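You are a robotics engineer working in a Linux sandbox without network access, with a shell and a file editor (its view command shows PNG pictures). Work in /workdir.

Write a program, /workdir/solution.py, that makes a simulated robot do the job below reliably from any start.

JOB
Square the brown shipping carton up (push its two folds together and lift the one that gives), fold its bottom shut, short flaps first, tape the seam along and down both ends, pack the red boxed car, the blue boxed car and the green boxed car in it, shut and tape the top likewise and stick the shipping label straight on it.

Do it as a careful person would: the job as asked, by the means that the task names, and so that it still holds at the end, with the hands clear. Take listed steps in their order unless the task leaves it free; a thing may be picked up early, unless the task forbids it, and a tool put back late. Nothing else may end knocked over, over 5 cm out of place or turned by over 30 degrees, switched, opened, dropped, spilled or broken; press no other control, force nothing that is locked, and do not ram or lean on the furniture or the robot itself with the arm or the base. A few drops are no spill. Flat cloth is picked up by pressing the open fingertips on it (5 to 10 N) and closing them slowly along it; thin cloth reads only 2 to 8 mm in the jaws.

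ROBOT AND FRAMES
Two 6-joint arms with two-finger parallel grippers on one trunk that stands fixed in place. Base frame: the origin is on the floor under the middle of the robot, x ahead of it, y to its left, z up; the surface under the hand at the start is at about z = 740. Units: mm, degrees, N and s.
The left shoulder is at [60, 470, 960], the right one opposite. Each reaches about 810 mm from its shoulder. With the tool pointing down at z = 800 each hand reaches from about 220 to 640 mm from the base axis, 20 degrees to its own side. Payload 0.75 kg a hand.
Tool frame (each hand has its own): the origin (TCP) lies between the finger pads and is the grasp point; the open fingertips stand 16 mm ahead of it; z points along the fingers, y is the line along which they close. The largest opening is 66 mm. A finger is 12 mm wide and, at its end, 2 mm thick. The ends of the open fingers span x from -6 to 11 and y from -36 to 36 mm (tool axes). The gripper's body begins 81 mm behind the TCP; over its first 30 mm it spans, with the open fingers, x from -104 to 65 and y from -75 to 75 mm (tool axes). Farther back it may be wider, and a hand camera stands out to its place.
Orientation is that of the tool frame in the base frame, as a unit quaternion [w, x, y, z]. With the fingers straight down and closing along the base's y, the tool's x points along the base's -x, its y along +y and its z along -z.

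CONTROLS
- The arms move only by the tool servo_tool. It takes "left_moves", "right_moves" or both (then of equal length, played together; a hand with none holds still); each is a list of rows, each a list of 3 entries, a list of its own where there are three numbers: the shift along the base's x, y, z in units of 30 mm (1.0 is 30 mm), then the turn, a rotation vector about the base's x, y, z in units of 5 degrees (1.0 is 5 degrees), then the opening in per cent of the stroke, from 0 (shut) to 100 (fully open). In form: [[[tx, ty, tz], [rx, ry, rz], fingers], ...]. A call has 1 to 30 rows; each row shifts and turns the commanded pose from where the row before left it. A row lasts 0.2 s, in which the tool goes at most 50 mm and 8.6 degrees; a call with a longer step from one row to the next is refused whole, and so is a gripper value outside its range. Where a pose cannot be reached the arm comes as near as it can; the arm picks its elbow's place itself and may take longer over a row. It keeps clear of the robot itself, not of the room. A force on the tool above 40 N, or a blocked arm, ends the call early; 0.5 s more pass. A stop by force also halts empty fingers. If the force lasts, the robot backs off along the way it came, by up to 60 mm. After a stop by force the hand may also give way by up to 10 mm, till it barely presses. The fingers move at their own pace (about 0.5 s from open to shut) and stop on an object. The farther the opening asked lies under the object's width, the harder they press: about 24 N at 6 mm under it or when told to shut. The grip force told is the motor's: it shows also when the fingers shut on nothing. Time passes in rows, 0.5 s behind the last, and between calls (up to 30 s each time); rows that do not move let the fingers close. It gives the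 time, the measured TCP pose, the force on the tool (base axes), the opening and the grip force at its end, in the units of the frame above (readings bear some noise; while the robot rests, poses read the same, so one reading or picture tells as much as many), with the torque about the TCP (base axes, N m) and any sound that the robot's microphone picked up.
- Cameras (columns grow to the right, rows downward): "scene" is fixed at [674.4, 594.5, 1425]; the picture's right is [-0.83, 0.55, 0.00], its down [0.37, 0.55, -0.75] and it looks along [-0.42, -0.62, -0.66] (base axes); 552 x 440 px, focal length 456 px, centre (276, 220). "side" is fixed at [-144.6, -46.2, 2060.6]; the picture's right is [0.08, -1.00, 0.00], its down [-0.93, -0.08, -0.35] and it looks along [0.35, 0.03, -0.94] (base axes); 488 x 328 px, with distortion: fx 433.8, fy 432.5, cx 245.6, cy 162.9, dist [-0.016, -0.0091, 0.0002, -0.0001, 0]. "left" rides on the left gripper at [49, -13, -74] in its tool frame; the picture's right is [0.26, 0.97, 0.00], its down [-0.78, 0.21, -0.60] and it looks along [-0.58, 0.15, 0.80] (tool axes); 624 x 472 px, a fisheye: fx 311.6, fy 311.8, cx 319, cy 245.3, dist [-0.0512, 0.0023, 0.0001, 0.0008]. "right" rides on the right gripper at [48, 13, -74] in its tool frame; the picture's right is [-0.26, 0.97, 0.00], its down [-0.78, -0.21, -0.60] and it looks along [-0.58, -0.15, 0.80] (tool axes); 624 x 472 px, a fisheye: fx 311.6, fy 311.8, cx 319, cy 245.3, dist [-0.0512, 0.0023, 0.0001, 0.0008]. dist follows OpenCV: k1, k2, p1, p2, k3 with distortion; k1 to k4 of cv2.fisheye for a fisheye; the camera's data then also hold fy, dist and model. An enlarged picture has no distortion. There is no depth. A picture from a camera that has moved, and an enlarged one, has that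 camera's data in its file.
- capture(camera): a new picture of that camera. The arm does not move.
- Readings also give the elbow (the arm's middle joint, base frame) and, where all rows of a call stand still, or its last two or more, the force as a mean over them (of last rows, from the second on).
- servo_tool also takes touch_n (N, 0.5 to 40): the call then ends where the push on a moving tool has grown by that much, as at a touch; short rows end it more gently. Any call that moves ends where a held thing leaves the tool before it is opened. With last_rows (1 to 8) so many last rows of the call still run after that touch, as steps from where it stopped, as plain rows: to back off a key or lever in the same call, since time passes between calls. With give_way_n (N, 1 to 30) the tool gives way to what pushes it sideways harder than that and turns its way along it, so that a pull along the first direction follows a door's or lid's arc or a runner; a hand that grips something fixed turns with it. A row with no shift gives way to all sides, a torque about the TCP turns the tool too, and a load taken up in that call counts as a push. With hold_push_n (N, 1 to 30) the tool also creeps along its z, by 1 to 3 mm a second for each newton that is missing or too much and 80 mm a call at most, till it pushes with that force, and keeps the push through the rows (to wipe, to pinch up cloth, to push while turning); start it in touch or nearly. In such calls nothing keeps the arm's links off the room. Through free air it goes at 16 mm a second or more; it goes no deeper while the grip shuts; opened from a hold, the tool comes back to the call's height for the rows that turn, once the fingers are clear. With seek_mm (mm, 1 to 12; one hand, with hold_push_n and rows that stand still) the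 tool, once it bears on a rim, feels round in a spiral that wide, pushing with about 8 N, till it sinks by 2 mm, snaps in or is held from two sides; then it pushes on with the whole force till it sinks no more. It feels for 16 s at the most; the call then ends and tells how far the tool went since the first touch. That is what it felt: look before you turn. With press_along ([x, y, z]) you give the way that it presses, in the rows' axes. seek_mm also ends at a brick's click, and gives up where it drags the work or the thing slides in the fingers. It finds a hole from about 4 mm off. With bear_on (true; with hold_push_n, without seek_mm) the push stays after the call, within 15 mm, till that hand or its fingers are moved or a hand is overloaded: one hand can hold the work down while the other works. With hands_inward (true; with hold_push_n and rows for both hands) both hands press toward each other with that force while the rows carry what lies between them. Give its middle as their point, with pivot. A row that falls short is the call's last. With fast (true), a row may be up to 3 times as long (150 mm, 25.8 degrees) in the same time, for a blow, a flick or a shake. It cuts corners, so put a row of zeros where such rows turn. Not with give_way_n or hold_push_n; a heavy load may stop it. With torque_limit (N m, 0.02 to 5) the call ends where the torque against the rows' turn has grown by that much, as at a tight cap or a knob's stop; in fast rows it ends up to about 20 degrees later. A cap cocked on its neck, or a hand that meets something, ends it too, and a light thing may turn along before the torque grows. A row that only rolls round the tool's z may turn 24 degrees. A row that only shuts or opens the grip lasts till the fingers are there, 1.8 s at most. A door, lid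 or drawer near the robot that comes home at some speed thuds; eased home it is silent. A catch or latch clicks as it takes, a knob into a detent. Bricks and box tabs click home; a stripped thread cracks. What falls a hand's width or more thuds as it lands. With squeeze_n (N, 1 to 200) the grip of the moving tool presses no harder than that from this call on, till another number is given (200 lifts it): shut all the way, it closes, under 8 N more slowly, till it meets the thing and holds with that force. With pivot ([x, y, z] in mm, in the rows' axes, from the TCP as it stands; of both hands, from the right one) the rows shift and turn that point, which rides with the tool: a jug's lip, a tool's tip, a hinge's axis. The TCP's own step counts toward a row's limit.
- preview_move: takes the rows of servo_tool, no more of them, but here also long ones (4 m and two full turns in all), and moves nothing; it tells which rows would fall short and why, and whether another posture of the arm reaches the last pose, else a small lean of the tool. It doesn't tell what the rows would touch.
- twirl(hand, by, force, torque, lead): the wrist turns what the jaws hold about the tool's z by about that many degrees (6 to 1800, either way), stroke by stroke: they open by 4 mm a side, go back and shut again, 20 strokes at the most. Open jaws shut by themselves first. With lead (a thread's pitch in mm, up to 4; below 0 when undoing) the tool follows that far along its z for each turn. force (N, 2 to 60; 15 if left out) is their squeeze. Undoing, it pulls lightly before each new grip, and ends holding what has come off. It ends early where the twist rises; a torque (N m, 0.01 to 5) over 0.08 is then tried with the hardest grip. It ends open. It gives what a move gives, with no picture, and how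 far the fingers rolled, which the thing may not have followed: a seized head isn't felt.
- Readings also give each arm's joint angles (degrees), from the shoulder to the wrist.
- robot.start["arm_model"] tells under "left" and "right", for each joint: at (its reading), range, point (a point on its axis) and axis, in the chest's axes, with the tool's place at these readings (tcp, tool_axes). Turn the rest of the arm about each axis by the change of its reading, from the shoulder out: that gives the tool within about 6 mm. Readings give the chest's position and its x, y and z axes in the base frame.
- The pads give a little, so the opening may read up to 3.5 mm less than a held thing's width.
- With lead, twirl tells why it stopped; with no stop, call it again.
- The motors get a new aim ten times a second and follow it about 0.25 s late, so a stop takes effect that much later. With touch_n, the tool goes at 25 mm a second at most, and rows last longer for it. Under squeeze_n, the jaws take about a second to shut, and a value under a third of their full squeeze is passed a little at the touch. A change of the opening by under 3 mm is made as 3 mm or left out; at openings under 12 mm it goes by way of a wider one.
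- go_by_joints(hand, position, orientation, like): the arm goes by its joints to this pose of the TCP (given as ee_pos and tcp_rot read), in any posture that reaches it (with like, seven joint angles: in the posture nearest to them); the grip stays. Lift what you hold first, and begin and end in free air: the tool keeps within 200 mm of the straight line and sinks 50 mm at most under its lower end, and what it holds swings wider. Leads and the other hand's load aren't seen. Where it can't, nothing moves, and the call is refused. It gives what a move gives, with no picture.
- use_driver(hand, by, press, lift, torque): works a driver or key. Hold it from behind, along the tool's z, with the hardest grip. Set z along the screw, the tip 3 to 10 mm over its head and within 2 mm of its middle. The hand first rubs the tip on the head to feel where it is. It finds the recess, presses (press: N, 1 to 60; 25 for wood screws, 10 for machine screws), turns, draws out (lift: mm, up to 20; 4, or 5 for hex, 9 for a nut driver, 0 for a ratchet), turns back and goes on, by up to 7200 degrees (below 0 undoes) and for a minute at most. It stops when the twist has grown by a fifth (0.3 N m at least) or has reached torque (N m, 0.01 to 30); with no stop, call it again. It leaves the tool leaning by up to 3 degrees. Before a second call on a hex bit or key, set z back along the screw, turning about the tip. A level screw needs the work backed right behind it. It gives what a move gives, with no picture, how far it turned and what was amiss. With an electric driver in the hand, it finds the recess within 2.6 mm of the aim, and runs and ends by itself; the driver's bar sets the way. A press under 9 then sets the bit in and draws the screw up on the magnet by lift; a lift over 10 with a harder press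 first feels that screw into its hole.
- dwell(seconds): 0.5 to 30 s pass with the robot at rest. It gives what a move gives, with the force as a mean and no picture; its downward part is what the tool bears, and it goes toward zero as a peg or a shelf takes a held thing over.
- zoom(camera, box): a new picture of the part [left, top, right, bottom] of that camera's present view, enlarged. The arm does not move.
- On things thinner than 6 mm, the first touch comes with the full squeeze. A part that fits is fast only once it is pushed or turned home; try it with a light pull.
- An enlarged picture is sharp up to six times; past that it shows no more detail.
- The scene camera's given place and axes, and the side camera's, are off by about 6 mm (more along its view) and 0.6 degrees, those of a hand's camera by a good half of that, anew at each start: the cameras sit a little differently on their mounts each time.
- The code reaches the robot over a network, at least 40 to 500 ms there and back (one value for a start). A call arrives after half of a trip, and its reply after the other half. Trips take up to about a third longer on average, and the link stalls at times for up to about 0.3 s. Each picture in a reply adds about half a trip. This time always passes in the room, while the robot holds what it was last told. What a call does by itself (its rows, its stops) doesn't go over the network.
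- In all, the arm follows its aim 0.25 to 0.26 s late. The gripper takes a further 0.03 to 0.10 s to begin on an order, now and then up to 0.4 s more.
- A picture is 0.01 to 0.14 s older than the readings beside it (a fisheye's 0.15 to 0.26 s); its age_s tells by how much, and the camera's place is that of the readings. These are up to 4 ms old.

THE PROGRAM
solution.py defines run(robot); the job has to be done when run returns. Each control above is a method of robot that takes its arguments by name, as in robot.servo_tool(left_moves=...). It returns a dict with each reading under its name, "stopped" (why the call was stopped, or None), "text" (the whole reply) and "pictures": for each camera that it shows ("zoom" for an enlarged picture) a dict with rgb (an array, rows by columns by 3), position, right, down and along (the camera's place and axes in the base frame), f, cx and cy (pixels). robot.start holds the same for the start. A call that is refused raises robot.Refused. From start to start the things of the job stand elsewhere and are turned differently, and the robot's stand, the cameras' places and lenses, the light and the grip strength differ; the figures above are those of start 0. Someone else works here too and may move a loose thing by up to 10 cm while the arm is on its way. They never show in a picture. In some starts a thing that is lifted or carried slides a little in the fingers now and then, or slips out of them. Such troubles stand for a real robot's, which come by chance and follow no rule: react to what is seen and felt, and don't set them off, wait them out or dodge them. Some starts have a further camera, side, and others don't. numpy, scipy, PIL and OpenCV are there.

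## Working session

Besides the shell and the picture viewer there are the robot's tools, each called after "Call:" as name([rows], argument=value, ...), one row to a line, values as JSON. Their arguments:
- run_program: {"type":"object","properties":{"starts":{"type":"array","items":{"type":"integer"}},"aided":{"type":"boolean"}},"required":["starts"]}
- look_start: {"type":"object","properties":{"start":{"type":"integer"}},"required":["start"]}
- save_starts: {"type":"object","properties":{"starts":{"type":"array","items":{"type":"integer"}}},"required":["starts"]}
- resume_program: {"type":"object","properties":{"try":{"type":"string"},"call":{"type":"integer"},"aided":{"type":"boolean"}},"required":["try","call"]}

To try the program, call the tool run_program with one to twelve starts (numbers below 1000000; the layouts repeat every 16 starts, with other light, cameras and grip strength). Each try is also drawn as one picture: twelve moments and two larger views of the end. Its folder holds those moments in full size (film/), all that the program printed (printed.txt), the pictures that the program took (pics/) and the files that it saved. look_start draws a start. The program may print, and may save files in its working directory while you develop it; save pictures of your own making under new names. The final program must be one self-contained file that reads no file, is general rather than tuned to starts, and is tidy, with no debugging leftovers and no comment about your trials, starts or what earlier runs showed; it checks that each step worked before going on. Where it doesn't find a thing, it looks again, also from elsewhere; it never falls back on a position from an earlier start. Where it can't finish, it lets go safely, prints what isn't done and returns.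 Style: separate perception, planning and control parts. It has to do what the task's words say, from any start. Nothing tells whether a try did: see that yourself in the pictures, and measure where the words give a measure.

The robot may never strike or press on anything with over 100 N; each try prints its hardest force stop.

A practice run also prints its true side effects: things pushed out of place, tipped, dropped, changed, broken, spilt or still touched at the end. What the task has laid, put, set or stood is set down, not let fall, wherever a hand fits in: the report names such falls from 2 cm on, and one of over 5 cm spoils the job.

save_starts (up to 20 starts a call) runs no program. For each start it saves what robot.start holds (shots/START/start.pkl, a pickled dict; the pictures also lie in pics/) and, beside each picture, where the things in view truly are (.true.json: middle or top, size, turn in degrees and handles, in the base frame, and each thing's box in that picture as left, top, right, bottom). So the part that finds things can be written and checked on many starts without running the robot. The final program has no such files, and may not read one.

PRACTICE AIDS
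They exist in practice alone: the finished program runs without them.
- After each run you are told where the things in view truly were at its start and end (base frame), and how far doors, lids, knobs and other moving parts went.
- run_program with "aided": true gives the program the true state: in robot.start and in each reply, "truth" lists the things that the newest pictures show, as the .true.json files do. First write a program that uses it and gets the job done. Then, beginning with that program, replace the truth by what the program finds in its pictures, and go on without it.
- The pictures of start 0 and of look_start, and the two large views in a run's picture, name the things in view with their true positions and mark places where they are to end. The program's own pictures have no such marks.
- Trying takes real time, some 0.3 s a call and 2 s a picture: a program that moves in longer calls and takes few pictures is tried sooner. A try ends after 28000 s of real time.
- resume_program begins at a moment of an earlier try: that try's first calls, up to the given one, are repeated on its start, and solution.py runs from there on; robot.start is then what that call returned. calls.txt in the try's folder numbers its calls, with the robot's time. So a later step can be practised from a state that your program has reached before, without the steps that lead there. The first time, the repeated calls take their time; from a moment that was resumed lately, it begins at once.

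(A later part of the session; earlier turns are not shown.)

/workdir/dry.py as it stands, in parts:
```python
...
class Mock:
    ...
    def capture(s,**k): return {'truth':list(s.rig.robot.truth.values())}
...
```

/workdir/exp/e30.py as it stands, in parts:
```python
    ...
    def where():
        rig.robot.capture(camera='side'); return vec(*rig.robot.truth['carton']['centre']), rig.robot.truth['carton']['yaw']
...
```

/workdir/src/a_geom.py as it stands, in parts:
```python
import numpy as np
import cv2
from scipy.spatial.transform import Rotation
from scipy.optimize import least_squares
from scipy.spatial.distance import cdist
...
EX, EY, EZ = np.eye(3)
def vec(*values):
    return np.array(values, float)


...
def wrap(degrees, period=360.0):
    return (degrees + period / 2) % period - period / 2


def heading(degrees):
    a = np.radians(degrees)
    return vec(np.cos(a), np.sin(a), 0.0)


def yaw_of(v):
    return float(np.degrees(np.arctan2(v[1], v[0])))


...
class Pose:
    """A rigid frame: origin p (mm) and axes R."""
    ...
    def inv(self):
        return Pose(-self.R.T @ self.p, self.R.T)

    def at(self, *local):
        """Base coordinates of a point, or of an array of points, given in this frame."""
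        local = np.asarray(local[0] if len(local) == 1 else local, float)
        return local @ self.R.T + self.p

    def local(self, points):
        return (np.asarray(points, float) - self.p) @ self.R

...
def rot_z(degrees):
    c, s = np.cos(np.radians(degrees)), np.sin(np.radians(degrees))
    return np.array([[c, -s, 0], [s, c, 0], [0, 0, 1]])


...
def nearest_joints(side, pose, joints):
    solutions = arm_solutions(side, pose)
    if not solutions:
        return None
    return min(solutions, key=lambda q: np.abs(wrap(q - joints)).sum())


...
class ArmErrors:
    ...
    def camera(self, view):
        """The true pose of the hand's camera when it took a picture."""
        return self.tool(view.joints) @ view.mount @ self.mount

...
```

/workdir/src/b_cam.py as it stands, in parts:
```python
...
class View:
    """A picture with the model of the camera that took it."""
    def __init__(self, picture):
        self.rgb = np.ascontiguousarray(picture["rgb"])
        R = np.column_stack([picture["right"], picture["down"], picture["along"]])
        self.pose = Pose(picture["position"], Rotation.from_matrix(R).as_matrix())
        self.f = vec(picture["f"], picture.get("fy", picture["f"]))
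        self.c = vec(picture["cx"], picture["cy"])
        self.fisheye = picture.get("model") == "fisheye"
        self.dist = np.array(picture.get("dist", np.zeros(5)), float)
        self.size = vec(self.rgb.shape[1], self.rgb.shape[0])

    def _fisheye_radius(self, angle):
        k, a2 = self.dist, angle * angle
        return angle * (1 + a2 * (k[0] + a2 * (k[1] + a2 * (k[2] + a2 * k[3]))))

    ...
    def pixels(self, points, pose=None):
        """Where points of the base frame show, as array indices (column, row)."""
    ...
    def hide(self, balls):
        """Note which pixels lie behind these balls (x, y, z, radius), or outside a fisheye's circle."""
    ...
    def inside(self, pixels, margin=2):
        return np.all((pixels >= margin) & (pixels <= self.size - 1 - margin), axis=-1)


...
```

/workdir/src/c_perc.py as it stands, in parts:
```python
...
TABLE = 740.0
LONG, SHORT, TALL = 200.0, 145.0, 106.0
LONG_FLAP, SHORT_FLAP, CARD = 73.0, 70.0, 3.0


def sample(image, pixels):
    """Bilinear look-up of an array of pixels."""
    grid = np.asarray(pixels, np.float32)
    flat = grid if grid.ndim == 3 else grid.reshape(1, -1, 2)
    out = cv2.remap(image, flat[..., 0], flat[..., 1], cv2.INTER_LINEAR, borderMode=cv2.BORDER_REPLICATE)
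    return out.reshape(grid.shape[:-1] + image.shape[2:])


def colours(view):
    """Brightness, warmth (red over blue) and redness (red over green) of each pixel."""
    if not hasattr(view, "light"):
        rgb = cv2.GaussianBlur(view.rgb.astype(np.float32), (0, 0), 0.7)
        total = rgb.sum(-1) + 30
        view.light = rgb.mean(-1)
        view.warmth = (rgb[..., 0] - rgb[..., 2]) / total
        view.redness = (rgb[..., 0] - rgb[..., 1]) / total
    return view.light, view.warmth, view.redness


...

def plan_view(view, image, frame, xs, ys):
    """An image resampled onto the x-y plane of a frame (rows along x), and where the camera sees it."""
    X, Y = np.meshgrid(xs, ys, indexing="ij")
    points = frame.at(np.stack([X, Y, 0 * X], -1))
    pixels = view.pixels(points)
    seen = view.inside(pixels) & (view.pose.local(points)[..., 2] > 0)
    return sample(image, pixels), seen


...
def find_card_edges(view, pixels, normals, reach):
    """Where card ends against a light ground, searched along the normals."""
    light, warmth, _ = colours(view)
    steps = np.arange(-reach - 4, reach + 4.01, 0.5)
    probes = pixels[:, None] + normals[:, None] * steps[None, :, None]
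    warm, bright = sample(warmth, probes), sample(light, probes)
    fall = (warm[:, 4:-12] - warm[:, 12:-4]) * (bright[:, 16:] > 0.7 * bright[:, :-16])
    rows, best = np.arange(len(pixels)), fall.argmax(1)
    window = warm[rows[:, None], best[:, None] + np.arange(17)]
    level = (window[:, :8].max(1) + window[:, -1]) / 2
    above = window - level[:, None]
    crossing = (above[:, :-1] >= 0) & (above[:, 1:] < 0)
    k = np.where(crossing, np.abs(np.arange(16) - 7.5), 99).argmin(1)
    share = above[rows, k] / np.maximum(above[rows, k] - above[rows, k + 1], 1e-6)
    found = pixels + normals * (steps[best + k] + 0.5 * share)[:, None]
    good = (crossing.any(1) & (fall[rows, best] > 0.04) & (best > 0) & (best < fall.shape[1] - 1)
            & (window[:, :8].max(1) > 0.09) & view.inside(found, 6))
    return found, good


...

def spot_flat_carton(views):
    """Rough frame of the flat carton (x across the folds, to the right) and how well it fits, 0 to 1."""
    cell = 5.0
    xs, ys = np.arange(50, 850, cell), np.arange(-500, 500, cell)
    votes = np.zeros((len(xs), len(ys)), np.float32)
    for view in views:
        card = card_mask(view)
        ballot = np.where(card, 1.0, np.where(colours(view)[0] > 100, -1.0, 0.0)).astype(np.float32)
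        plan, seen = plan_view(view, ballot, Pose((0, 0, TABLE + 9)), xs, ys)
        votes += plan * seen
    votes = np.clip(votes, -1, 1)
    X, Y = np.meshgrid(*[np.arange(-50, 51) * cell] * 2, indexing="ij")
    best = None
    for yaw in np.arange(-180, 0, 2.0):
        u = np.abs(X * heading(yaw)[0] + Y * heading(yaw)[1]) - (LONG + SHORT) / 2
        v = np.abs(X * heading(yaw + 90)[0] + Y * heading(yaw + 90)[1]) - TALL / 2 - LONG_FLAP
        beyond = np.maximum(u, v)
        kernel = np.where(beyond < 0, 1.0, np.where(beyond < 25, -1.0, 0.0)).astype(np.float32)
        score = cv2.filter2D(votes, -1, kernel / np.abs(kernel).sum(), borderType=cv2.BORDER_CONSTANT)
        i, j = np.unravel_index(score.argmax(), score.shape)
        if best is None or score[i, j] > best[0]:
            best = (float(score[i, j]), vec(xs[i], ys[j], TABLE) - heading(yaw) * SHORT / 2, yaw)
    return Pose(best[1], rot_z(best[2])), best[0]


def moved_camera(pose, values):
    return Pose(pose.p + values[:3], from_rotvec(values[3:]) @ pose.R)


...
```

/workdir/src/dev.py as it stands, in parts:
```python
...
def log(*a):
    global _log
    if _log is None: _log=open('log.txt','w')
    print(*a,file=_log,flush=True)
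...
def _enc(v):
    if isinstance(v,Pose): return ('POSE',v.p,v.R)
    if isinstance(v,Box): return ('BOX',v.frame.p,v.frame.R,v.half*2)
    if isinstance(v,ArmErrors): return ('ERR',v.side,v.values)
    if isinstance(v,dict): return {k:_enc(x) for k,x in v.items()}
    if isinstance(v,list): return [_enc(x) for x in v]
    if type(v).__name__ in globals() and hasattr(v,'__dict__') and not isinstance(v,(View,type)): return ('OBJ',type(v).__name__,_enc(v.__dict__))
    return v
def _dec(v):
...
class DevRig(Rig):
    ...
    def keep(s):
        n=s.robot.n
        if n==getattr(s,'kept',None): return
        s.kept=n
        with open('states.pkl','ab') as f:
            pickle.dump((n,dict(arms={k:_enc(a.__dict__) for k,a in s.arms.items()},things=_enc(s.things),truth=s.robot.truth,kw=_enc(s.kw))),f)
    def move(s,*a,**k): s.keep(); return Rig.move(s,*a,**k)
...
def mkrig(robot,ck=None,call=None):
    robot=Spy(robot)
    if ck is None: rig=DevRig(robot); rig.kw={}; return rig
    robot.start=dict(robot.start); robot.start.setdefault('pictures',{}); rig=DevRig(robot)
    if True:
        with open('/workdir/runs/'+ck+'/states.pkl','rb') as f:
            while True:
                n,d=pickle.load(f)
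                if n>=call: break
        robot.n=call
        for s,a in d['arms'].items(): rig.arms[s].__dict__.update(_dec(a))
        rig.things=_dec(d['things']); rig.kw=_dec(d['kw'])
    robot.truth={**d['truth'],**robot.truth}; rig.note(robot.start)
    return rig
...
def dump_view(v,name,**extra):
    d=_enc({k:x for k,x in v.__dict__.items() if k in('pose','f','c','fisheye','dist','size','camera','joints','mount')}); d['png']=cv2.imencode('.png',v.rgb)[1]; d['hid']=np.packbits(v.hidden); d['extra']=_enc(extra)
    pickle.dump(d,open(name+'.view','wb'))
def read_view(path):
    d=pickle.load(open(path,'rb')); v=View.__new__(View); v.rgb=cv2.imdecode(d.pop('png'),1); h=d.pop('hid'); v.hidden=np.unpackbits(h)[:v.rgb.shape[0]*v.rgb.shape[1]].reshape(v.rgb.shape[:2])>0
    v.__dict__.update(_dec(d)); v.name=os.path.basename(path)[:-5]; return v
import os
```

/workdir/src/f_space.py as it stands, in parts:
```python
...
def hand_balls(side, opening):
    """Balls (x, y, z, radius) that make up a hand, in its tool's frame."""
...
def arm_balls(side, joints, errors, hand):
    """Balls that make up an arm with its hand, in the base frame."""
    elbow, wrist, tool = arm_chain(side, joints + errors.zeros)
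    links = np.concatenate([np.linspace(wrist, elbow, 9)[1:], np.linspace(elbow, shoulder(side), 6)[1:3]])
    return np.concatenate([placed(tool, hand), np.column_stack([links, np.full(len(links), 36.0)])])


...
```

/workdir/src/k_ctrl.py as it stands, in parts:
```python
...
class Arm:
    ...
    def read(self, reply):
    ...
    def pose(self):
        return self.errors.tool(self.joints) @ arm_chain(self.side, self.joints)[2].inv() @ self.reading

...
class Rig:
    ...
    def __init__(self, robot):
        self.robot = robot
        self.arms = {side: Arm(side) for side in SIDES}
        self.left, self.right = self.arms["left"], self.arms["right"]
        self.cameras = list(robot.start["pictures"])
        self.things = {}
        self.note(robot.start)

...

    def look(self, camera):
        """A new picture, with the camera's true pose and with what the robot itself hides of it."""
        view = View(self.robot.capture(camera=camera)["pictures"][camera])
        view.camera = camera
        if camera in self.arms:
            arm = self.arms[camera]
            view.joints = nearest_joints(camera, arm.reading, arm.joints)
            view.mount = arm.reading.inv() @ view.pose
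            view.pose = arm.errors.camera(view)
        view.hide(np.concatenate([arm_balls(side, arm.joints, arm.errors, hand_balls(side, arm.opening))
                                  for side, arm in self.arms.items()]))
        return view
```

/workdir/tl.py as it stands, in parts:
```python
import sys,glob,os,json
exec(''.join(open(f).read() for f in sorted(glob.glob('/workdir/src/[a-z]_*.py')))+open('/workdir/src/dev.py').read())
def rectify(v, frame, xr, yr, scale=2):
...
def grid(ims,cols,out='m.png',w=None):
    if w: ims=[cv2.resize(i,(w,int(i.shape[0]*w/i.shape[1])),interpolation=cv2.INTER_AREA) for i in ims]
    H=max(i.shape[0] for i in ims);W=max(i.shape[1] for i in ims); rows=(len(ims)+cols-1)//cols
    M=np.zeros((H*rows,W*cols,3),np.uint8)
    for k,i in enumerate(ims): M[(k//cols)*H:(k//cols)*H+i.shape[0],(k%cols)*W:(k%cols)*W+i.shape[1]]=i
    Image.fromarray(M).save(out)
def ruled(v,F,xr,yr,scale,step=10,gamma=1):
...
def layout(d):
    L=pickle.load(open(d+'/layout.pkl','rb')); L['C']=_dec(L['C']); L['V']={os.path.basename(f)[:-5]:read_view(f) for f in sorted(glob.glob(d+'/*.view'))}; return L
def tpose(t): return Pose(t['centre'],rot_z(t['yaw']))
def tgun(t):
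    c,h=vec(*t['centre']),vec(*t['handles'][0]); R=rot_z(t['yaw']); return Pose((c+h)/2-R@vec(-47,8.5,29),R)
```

View /workdir/m.png

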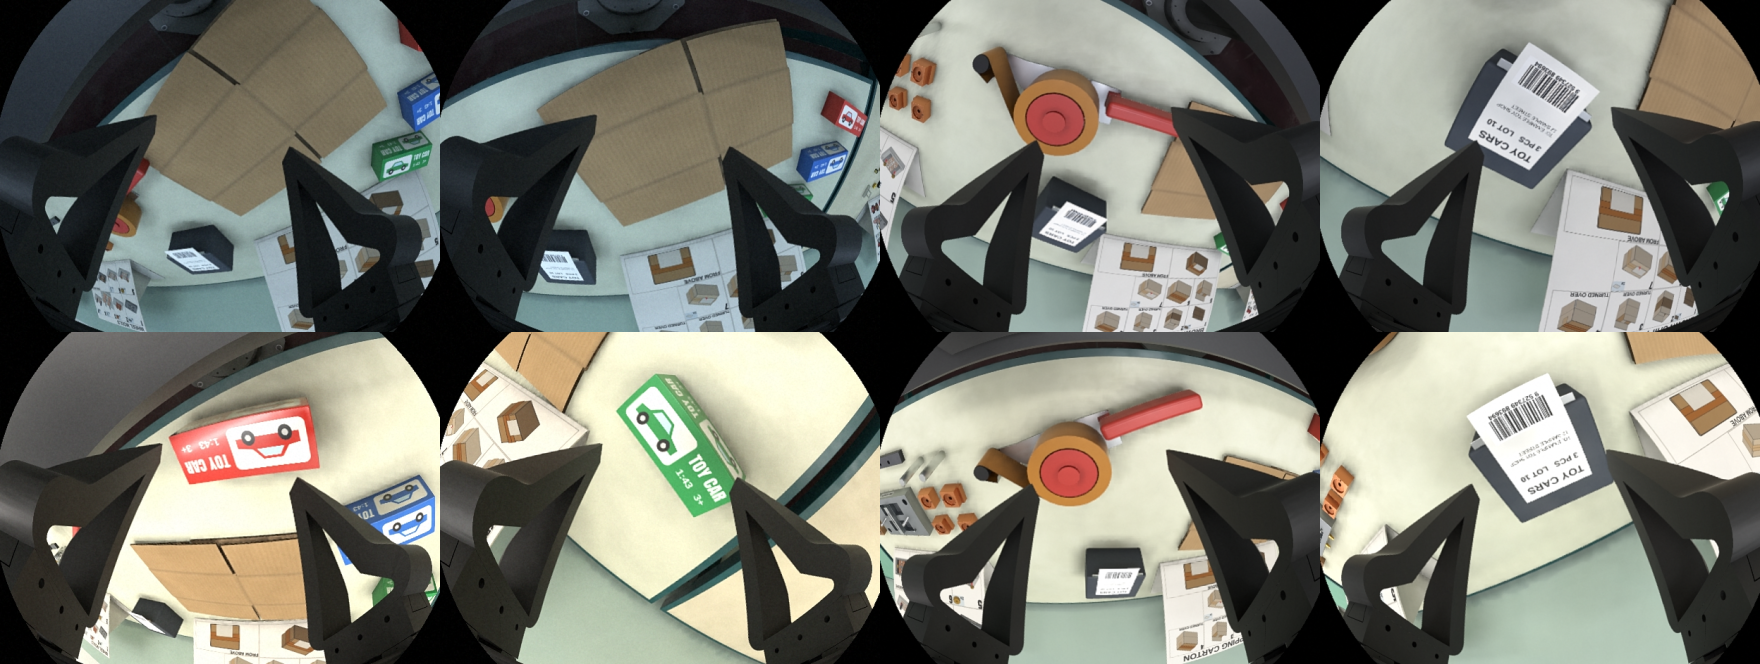

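```bash
cd /workdir; python3 - <<'EOF'
s=open('src/c_perc.py').read()
i=s.index('def colours(view):'); j=s.index('def plan_view(')
s=s[:i]+'''def tint_of(rgb):
    """Red and blue against green, as logarithms."""
    return np.log((rgb[..., ::2] + 8) / (rgb[..., 1:2] + 8))


def table_tint(view):
    """The tint in which a camera shows the bare table."""
    rgb, seen = plan_view(view, cv2.blur(view.rgb.astype(np.float32), (3, 3)), Pose((0, 0, TABLE)),
                          np.arange(260, 640, 5.0), np.arange(-520, 520, 5.0))
    light = rgb[seen].max(1)
    tints = tint_of(rgb[seen])[(light > 0.6 * np.percentile(light, 90)) & (light < 253)]
    likely = np.exp(-((tints - USUAL_TABLE) ** 2).sum(1) / (2 * 0.12 ** 2))
    near = cdist(tints[::len(tints) // 300 + 1], tints) < 0.03
    return np.median(tints[near[(near @ likely).argmax()]], axis=0)


def colours(view):
    """Each pixel's brightness against the table's, and its tint less the table's."""
    if view.tint is None:
        rgb = cv2.GaussianBlur(view.rgb.astype(np.float32), (0, 0), 0.7)
        view.tint = (tint_of(rgb) - view.table_tint).astype(np.float32)
        light = rgb.max(-1)
        bare = light[(np.linalg.norm(view.tint, axis=-1) < 0.05) & (light > 70)]
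        view.light = light / np.float32(np.median(bare) if len(bare) > 2000 else 200)
    return view.light, view.tint


def ramp(values, low, high):
    return np.clip((values - low) / (high - low), 0, 1)


def ballot(view, stuff):
    """For each pixel from 1 (it shows this stuff) to -1 (it doesn't); 0 where that can't be told."""
    if stuff not in view.ballots:
        light, tint = colours(view)
        direction, faint, full, spread = STUFFS[stuff]
        along = tint @ heading(direction)[:2].astype(np.float32)
        across = np.abs(tint @ heading(direction + 90)[:2].astype(np.float32))
        share = ramp(along, faint, full) * ramp(spread * along + 0.03 - across, -0.04, 0.04)
        if stuff == "paper":
            share *= ramp(light, 0.6, 0.8)
        if stuff == "dark":
            share *= ramp(light, 0.85, 0.65)
        if stuff in PRINTED:
            share = np.maximum(share, ndimage.binary_erosion(ndimage.binary_fill_holes(share > 0.5), iterations=2))
        view.ballots[stuff] = ((2 * share - 1) * ramp(light, 0.06, 0.16) * ~view.hidden).astype(np.float32)
    return view.ballots[stuff]


'''+s[j:]
s=s.replace('''LONG_FLAP, SHORT_FLAP, CARD = 73.0, 70.0, 3.0
''','''LONG_FLAP, SHORT_FLAP = 73.0, 70.0
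USUAL_TABLE = vec(-0.02, -0.11)
# Each stuff's tint against the table's: its direction, the strengths at which it begins and is sure, its scatter.
STUFFS = {"card": (-42, 0.09, 0.19, 0.55), "tape": (-52, 0.33, 0.45, 0.35), "red": (3, 0.17, 0.4, 0.45),
          "blue": (124, 0.25, 0.45, 0.35), "green": (-153, 0.22, 0.42, 0.3), "paper": (90, 0.025, 0.075, 0.6),
          "dark": (105, 0.03, 0.1, 0.7)}
PRINTED = ("red", "blue", "green", "paper")
''')
s=s.replace('''    seen = view.inside(pixels) & (view.pose.local(points)[..., 2] > 0)
''','''    seen = view.inside(pixels) & (view.pose.local(points)[..., 2] > 0) & (sample(np.float32(view.hidden), pixels) == 0)
''')
s=s.replace('''    light, warmth, _ = colours(view)
''','''    light, tint = colours(view)
    warmth = tint[..., 0] - tint[..., 1]
''')
s=s.replace('(fall[rows, best] > 0.04)','(fall[rows, best] > 0.13)').replace('(window[:, :8].max(1) > 0.09)','(window[:, :8].max(1) > 0.18)')
i=s.index('def spot_flat_carton'); j=s.index('def moved_camera'); s=s[:i]+s[j:]
open('src/c_perc.py','w').write(s)
s=open('src/b_cam.py').read()
s=s.replace('''self.rgb.shape[0])

    def _fisheye''','''self.rgb.shape[0])
        self.hidden = self.table_tint = self.tint = self.light = None
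        self.ballots = {}

    def _fisheye''')
open('src/b_cam.py','w').write(s)
s=open('src/k_ctrl.py').read()
s=s.replace('''        self.cameras = list(robot.start["pictures"])
''','''        self.table_tints = {}
''')
i=s.index('    def look(self, camera):')
s=s[:i]+'''    def view(self, camera, picture):
        """A picture with the camera's true pose, its colour cast and what the robot itself hides of it."""
        view = View(picture)
        view.camera = camera
        if camera in self.arms:
            arm = self.arms[camera]
            view.joints = nearest_joints(camera, arm.reading, arm.joints)
            view.mount = arm.reading.inv() @ view.pose
            view.pose = arm.errors.camera(view)
        view.hide(np.concatenate([arm_balls(side, arm.joints, arm.errors, hand_balls(side, arm.opening))
                                  for side, arm in self.arms.items()]))
        if camera not in self.table_tints:
            self.table_tints[camera] = table_tint(view)
        view.table_tint = self.table_tints[camera]
        return view

    def look(self, camera):
        return self.view(camera, self.robot.capture(camera=camera)["pictures"][camera])
'''
open('src/k_ctrl.py','w').write(s)
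s=open('src/dev.py').read()
s=s.replace("'camera','joints','mount')","'camera','joints','mount','table_tint')").replace("    v.__dict__.update(_dec(d)); v.name","    v.tint=v.table_tint=None; v.ballots={}; v.__dict__.update(_dec(d)); v.name")
s=s.replace("things=_enc(s.things),","things=_enc(s.things),tints=s.table_tints,").replace("rig.things=_dec(d['things']);","rig.things=_dec(d['things']); rig.table_tints=d.get('tints',{});")
open('src/dev.py','w').write(s)
s=open('tl.py').read()
s=s.replace("'/*.view'))}; return L","""'/*.view'))}
    W={}
    for n,v in L['V'].items():
        if v.table_tint is None: v.table_tint=W[v.camera]=W[v.camera] if v.camera in W else table_tint(v)
    return L""")
s+='''
def overlay(v,shape,frame,bal=None,crop=True,size=300):
    im=v.rgb.copy() if bal is None else cv2.cvtColor((127+127*ballot(v,bal)).astype(np.uint8),cv2.COLOR_GRAY2RGB); K=3
    im=cv2.resize(im,None,fx=K,fy=K,interpolation=cv2.INTER_CUBIC); A=[]
    for part in shape:
        for px in v.pixels(frame.at(part.rings)): cv2.polylines(im,[np.int32((px+.5)*K)],True,(255,0,255),1,cv2.LINE_AA); A.append(px)
    if crop:
        A=np.concatenate(A).clip(0,v.size); c=(A.min(0)+A.max(0))/2; h=max(np.ptp(A,axis=0).max()/2+15,30)
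        im=cv2.getRectSubPix(im,(int(2*h*K),)*2,tuple(map(float,c*K))); im=cv2.resize(im,(size,size),interpolation=cv2.INTER_AREA)
    return im
'''
open('tl.py','w').write(s)
EOF
cat > src/d_shape.py <<'EOF'


# ---------------------------------------------------------------- perception: fitting shapes to pictures
#
# A shape is a list of parts, painted in turn; a part is a set of flat faces of one stuff.

RING = 24
Part = namedtuple("Part", "stuff rings weight", defaults=[1.0])
Fit = namedtuple("Fit", "frame values agreement")


def ring(corners):
    """Points round a face, close enough to follow the bends of a fisheye."""
    corners = np.asarray(corners, float)
    return np.linspace(corners, np.roll(corners, -1, 0), RING // len(corners), endpoint=False, axis=1).reshape(-1, 3)


def sheet(low, high, z):
    return ring([(low[0], low[1], z), (high[0], low[1], z), (high[0], high[1], z), (low[0], high[1], z)])[None]


def disc(x, y, z, radius):
    return np.array([vec(x, y, z) + radius * heading(a) for a in np.arange(RING) * 360 / RING])[None]


def prism(top, depth, sides=4):
    """A face and the walls that hang under it."""
    upper = top[0, ::RING // sides]
    return np.concatenate([top, [ring([a, b, b - depth * EZ, a - depth * EZ])
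                                 for a, b in zip(upper, np.roll(upper, 1, 0))]])


def painted(view, shape, frame, border=0):
    """Which part, counted from 1, each pixel shows within a window of the picture; and that window."""
    outlines = [view.pixels(frame.at(part.rings)) for part in shape]
    every = np.concatenate(outlines).reshape(-1, 2)
    low = np.clip(every.min(0) - 1 - border, 0, view.size - 1).astype(int)
    high = np.clip(every.max(0) + 2 + border, low + 1, view.size).astype(int)
    canvas = np.zeros((high - low)[::-1], np.uint8)
    for number, faces in enumerate(outlines, 1):
        for face in np.int32(np.clip(faces - low, -2000, 2000) * 16):
            cv2.fillPoly(canvas, [face], number, cv2.LINE_8, 4)
    return canvas, np.s_[low[1]:high[1], low[0]:high[0]]


def support(views, shape, frame):
    """The sum of the votes of all pixels that a shape covers."""
    total = 0.0
    for view in views:
        canvas, window = painted(view, shape, frame)
        total += sum(part.weight * float(ballot(view, part.stuff)[window][canvas == number].sum())
                     for number, part in enumerate(shape, 1))
    return total


def agreement(views, shape, frame):
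    """How well the pictures bear out a shape's outline: 1 where all agrees, 0 where nothing does."""
    votes, count = 0.0, 150.0
    for view in views:
        canvas, window = painted(view, shape, frame, 8)
        for stuff in {part.stuff for part in shape}:
            own = np.isin(canvas, [n for n, part in enumerate(shape, 1) if part.stuff == stuff])
            depth = ndimage.distance_transform_edt(own) - ndimage.distance_transform_edt(~own)
            band = (np.abs(depth) > 1.2) & (np.abs(depth) < 4.5) & own.any()
            cast = ballot(view, stuff)[window]
            inner, outer = cast[band & own], cast[band & ~own]
            told = min(np.abs(inner).sum(), np.abs(outer).sum())
            if told > 0:
                votes += told * (inner.sum() / np.abs(inner).sum() - outer.sum() / np.abs(outer).sum()) / 2
                count += told
    return votes / count


def fit_shape(views, model, spread):
    """The values, near zero, for which the shape and frame that model gives suit the pictures best."""
    spread = np.asarray(spread, float)

    def cost(x):
        return 3 * x @ x - support(views, *model(x * spread))

    x = np.zeros(len(spread))
    for step in (1.0, -0.4, 0.15):
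        simplex = x + step * np.eye(len(x) + 1, len(x), -1)
        x = minimize(cost, x, method="Nelder-Mead", options=dict(
            initial_simplex=simplex, xatol=abs(step) / 12, fatol=np.inf, maxfev=70 * len(x))).x
    shape, frame = model(x * spread)
    return Fit(frame, x * spread, agreement(views, shape, frame))


def slid(frame, values):
    """A frame shifted on the table and turned about its upright."""
    return Pose(frame.p + vec(values[0], values[1], 0), rot_z(values[2]) @ frame.R)


def fit_on_table(views, shape, frame, spread=(10, 10, 6)):
    return fit_shape(views, lambda values: (shape, slid(frame, values)), spread)


def spot(views, shape, height, yaws, near=None):
    """Rough frame of a shape whose origin is at this height, searched over the table or within 160 mm of a point."""
    cell = 5.0
    xs, ys = np.arange(0, 950, cell), np.arange(-700, 700, cell)
    reach = int(max(np.hypot(*part.rings.T[:2]).max() for part in shape) / cell) + 6
    plans = []
    for part in shape:
        votes, told = np.zeros((2, len(xs), len(ys)), np.float32)
        level = Pose((0, 0, height + (part.rings[..., 2].min() + part.rings[..., 2].max()) / 2))
        for view in views:
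            plan, seen = plan_view(view, ballot(view, part.stuff), level, xs, ys)
            votes += plan * seen
            told += np.abs(plan) * seen
        plans.append(votes / (told + 0.3))
    X, Y = np.meshgrid(xs, ys, indexing="ij")
    allowed = (X > 150) & (np.abs(Y) < 560) if near is None else np.hypot(X - near[0], Y - near[1]) < 160
    best = (-np.inf, None)
    for yaw in yaws:
        canvas, score = np.zeros((2 * reach + 1,) * 2, np.uint8), 0.0
        for number, part in enumerate(shape, 1):
            for face in part.rings @ rot_z(yaw).T:
                cv2.fillPoly(canvas, [np.int32((face[:, 1::-1] / cell + reach) * 16)], number, cv2.LINE_8, 4)
        for number, (part, plan) in enumerate(zip(shape, plans), 1):
            alike = np.isin(canvas, [n for n, other in enumerate(shape, 1) if other.stuff == part.stuff])
            own, around = canvas == number, ndimage.binary_dilation(alike, iterations=4) & ~alike
            if own.any():
                kernel = np.float32(own / own.sum() - around / around.sum())
                score = score + cv2.filter2D(plan, -1, kernel, borderType=cv2.BORDER_CONSTANT)
        i, j = np.unravel_index(np.where(allowed, score, -np.inf).argmax(), X.shape)
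        best = max(best, (score[i, j], Pose((xs[i], ys[j], height), rot_z(yaw))), key=lambda pair: pair[0])
    return best[1]


# ---------------------------------------------------------------- perception: the things' shapes

CAR = vec(122, 52, 43)
LABEL_HEIGHT = TABLE + 75
FLAT_CARTON = [Part("card", sheet((-LONG / 2, -126), (LONG / 2 + SHORT, 126), 9))]
# The gun's frame lies on the outer face of its side plate, x along the handle toward the roller and z along the roller.
GUN = [Part("tape", prism(disc(34, 25, 54, 54), 48, 12)), Part("red", disc(34, 25, 54, 38)),
       Part("red", prism(sheet((-157, -11), (-27, 11), 44), 30))]
# The label's y points from its free end into the feeder.
LABEL = [Part("paper", sheet((-38, -57), (38, 57), 0))]
FEEDER = [Part("dark", prism(sheet((-60, -32), (60, 86), -1), 74))] + LABEL
# The leaflet's frame lies in the middle of its board's foot, y away from the robot.
LEAFLET_TOP = vec(0, 124, 265)
LEAFLET = [Part("paper", ring([(-210, 0, 0), (210, 0, 0), LEAFLET_TOP + 210 * EX, LEAFLET_TOP - 210 * EX])[None])]


def car_shape(colour, size=CAR):
    faces = prism(sheet(-size / 2, size / 2, size[2] / 2), size[2])
    return [Part(colour, faces[1:]), Part(colour, faces[:1], 2.0)]


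def find_leaflet(views):
    frames = [Pose((x, y, TABLE), rot_z(yaw)) for x in range(520, 880, 45) for y in range(-240, 241, 60)
              for yaw in (-115, -90, -65)]
    return fit_on_table(views, LEAFLET, max(frames, key=lambda frame: support(views, LEAFLET, frame)), (30, 30, 12))
EOF
sed -i 's/^import numpy as np/from collections import namedtuple\n\nimport numpy as np/; s/import least_squares/import least_squares, minimize/' src/a_geom.py; sed -i '/^CAR = vec/d' src/j_pack.py
cat > v1.py <<'EOF'
from tl import *
ims=[]
for d in sorted(glob.glob('runs/08[01]_*')):
    L=layout(d); T=L['T']; V=L['V']; B=[v for n,v in V.items() if n[0]=='b' and n!='bside']; out=d[-2:]; t0=time.time()
    c=T['carton']; g=L['C'].inv(); gauge=Pose(L['C'].p,L['C'].R)@Pose(c['centre'][:2]+[740],rot_z(c['yaw'])).inv()
    def err(f,t,per=360): t=gauge@t; return f"{(f.p-t.p)[:2].round().astype(int)}{wrap(yaw_of(f.x)-yaw_of(t.x),per):.0f}"
    for n,shape,h,yaws,t,per in [(n,car_shape(n),761.5,range(0,180,10),tpose(T[n+' boxed car']),180) for n in('red','blue','green')]+[('gun',GUN,740,range(0,360,8),tgun(T['red tape gun']),360),('label',FEEDER,815,range(-180,0,8),tpose(T['shipping label']),360)]:
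        f=spot(B,shape,h,yaws); W=[V['c'+n]]; F=fit_on_table(W,shape,f); out+=f' | {n} {err(f,t,per)} {err(F.frame,t,per)} {F.agreement:.2f}'
        if d[-2:] in sys.argv: ims.append(overlay(W[0],shape,F.frame))
    F=find_leaflet(B); out+=f' | lf {F.frame.p[:2].round()} {yaw_of(F.frame.x):.0f} {F.agreement:.2f}'
    if 'leaflet' in T: out+=f" true {tpose(T['leaflet']).local(F.frame.p)[:2].round()} {T['leaflet']['yaw']:.0f}"
    if d[-2:] in sys.argv: ims.append(overlay(V['bscene'],LEAFLET,F.frame))
    print(out,'%.0fs'%(time.time()-t0))
ims and grid(ims,6)
EOF
python3 v1.py 19 23
```

```text
16 | red [-3  3]-5 [-2 -1]-0 0.65 | blue [-6  0]-5 [-2  0]-0 0.76 | green [-7  4]-3 [-2  1]-0 0.61 | gun [-1 -1]-2 [ 4 -5]1 0.62 | label [-8  3]1 [1 0]0 0.75 | lf [ 575. -116.] -83 0.57 true [  5. -94.] -84 8s
17 | red [-10   5]-6 [-2  1]-1 0.69 | blue [-36 -43]1 [-30 -45]2 0.83 | green [-8 -2]1 [-3  2]-0 0.88 | gun [10 -5]7 [ 3 -2]0 0.68 | label [4 5]8 [2 1]-0 0.82 | lf [775.  80.] -92 0.50 true [  5. -93.] -91 5s
18 | red [-6  1]5 [-6 -1]1 0.63 | blue [-15   1]-2 [-5  3]-0 0.57 | green [-14   0]6 [-5  1]0 0.57 | gun [ -7 -26]-3 [ 7 -3]1 0.61 | label [29 24]-92 [25 24]-89 0.33 | lf [669. 171.] -94 0.59 true [  9. -87.] -94 9s
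19 | red [-13 -11]-1 [-3 -1]0 0.81 | blue [-8 -8]8 [-4  0]1 0.58 | green [-13 -30]-0 [-2  0]0 0.66 | gun [ 8 -4]3 [ 7 -5]2 0.68 | label [7 3]1 [6 1]1 0.77 | lf [677.  68.] -77 0.75 true [  8. -79.] -78 9s
20 | red [  61 -615]5 [  61 -615]5 0.00 | blue [4 5]-7 [-5  1]0 0.52 | green [-6  2]1 [-5  2]-0 0.55 | gun [18  8]1 [ 4 -2]1 0.71 | label [12  7]-1 [4 3]1 0.73 | lf [701.  49.] -84 0.44 true [-11. -59.] -84 9s
21 | red [-5  3]-1 [-3 -1]0 0.62 | blue [  -2 -330]8 [  59 -317]3 0.00 | green [-142 -301]-51 [-142 -301]-51 0.00 | gun [ 4 -7]0 [ 2 -5]2 0.68 | label [2 2]3 [ 0 -1]0 0.77 | lf [757.  27.] -92 0.47 true [  0. -60.] -91 8s
22 | red [-10  -7]3 [-17   0]1 0.35 | blue [-11 -32]13 [-17  -3]3 0.21 | green [-11 -34]0 [-15   3]3 0.36 | gun [ 8 -6]4 [ 4 -4]2 0.70 | label [ 9 15]-5 [3 2]-0 0.80 | lf [647. 129.] -80 0.56 true [ -8. -67.] -80 5s
23 | red [-4 -1]1 [-2 -2]0 0.59 | blue [-12 -63]-7 [-4 -1]1 0.56 | green [-6 -3]0 [-6  1]-0 0.58 | gun [ 2 -3]4 [ 7 -5]2 0.67 | label [-1  1]4 [3 1]1 0.78 | lf [650. -23.] -90 0.57 true [ -4. -86.] -88 6s
```

View /workdir/m.png

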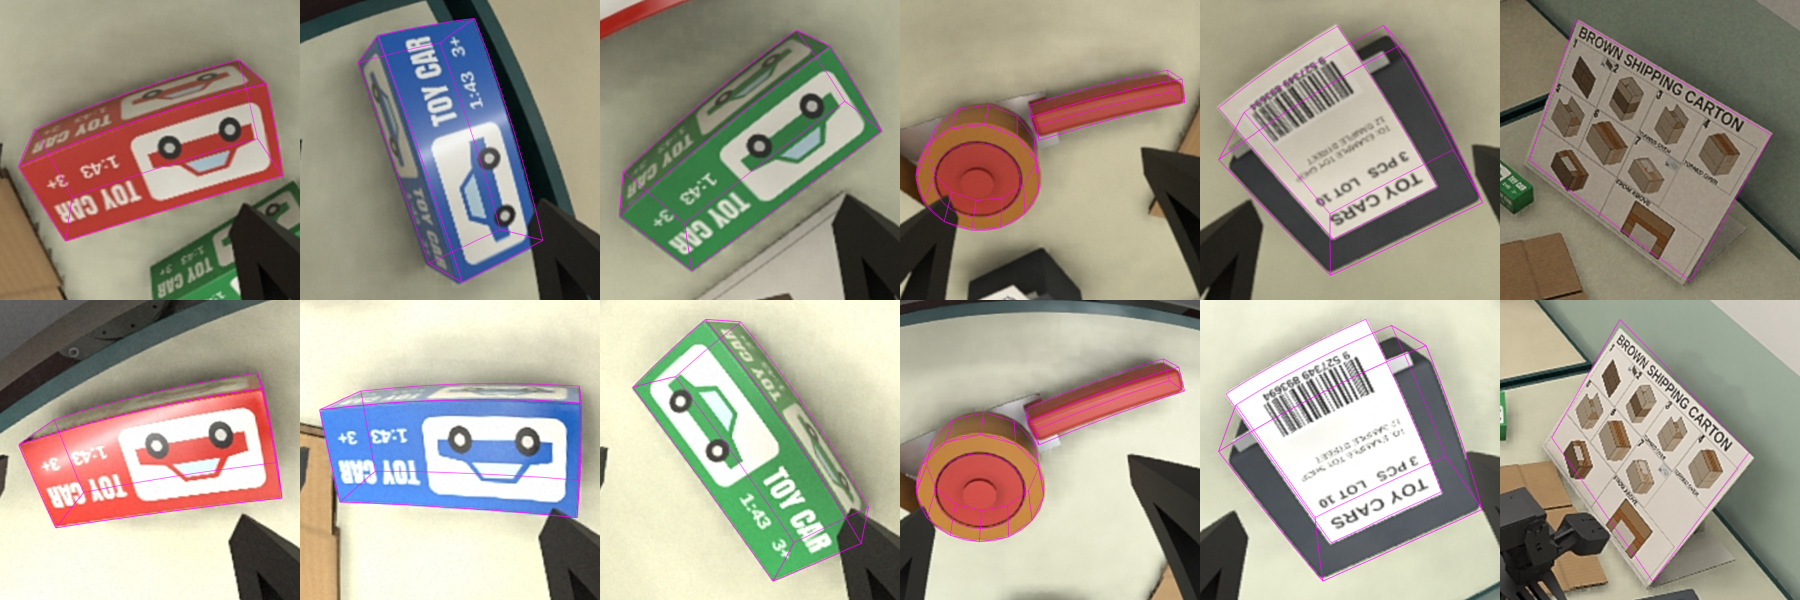

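```bash
cd /workdir; cat > v2.py <<'EOF'
from tl import *
ims=[]
for s in (16,19,21,23):
    L=layout(f'runs/080_start{s}'); T=L['T']; V=L['V']; W=[v for n,v in V.items() if v.camera=='right' and n not in('a01right',)]
    G=fit_on_table([V['cgun']],GUN,tgun(T['red tape gun'])).frame
    W=[v for v in W if agreement([v],GUN,G)>.3]
    def model(p):
        return [Part("tape", prism(disc(34, 25+p[3], 54+p[4], 54+p[5]), 48+p[4], 12)), Part("red", disc(34, 25+p[3], 54+p[4], 38+p[6])),Part("red", prism(sheet((-157+p[7], -11-p[8]), (-27+p[9], 11+p[8]), 44+p[10]), 30+p[11]))],slid(G,p)
    p=np.zeros(12)
    for step in (2,1,.5,.5):
        for it in range(2):
            for k in range(12):
                c=[p+np.eye(12)[k]*step*d*(.3 if k==2 else 1) for d in (0,-1,1)]; p=max(c,key=lambda q:support(W,*model(q)))
    print(s,len(W),p); F=slid(G,p)
    ims.append(ruled(V['cgun'],F@Pose((0,0,55)),(-60,170),(-70,90),2.6))
    Lb=fit_on_table([V['clabel']],FEEDER,tpose(T['shipping label'])).frame
    if s in(19,23): ims.append(ruled(V['clabel'],Lb,(-115,115),(-70,90),2.6))
grid(ims,3)
EOF
python3 v2.py
```

```text
16 9 [ 0.   0.5  0.   0.  -1.  -3.  -1.   2.  -1.  -1.5  2.  -0.5]
19 11 [ 0.   1.  -0.3  0.  -0.5 -2.  -1.5  2.  -1.5  0.5 -0.5 -1. ]
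21 8 [ 1.5  2.  -0.3 -2.5  0.5 -2.  -1.5  2.5 -1.   2.5 -3.  -3. ]
23 4 [ 0.   1.  -0.1  0.  -1.  -2.  -1.   1.5 -2.   0.   1.   0.5]
```

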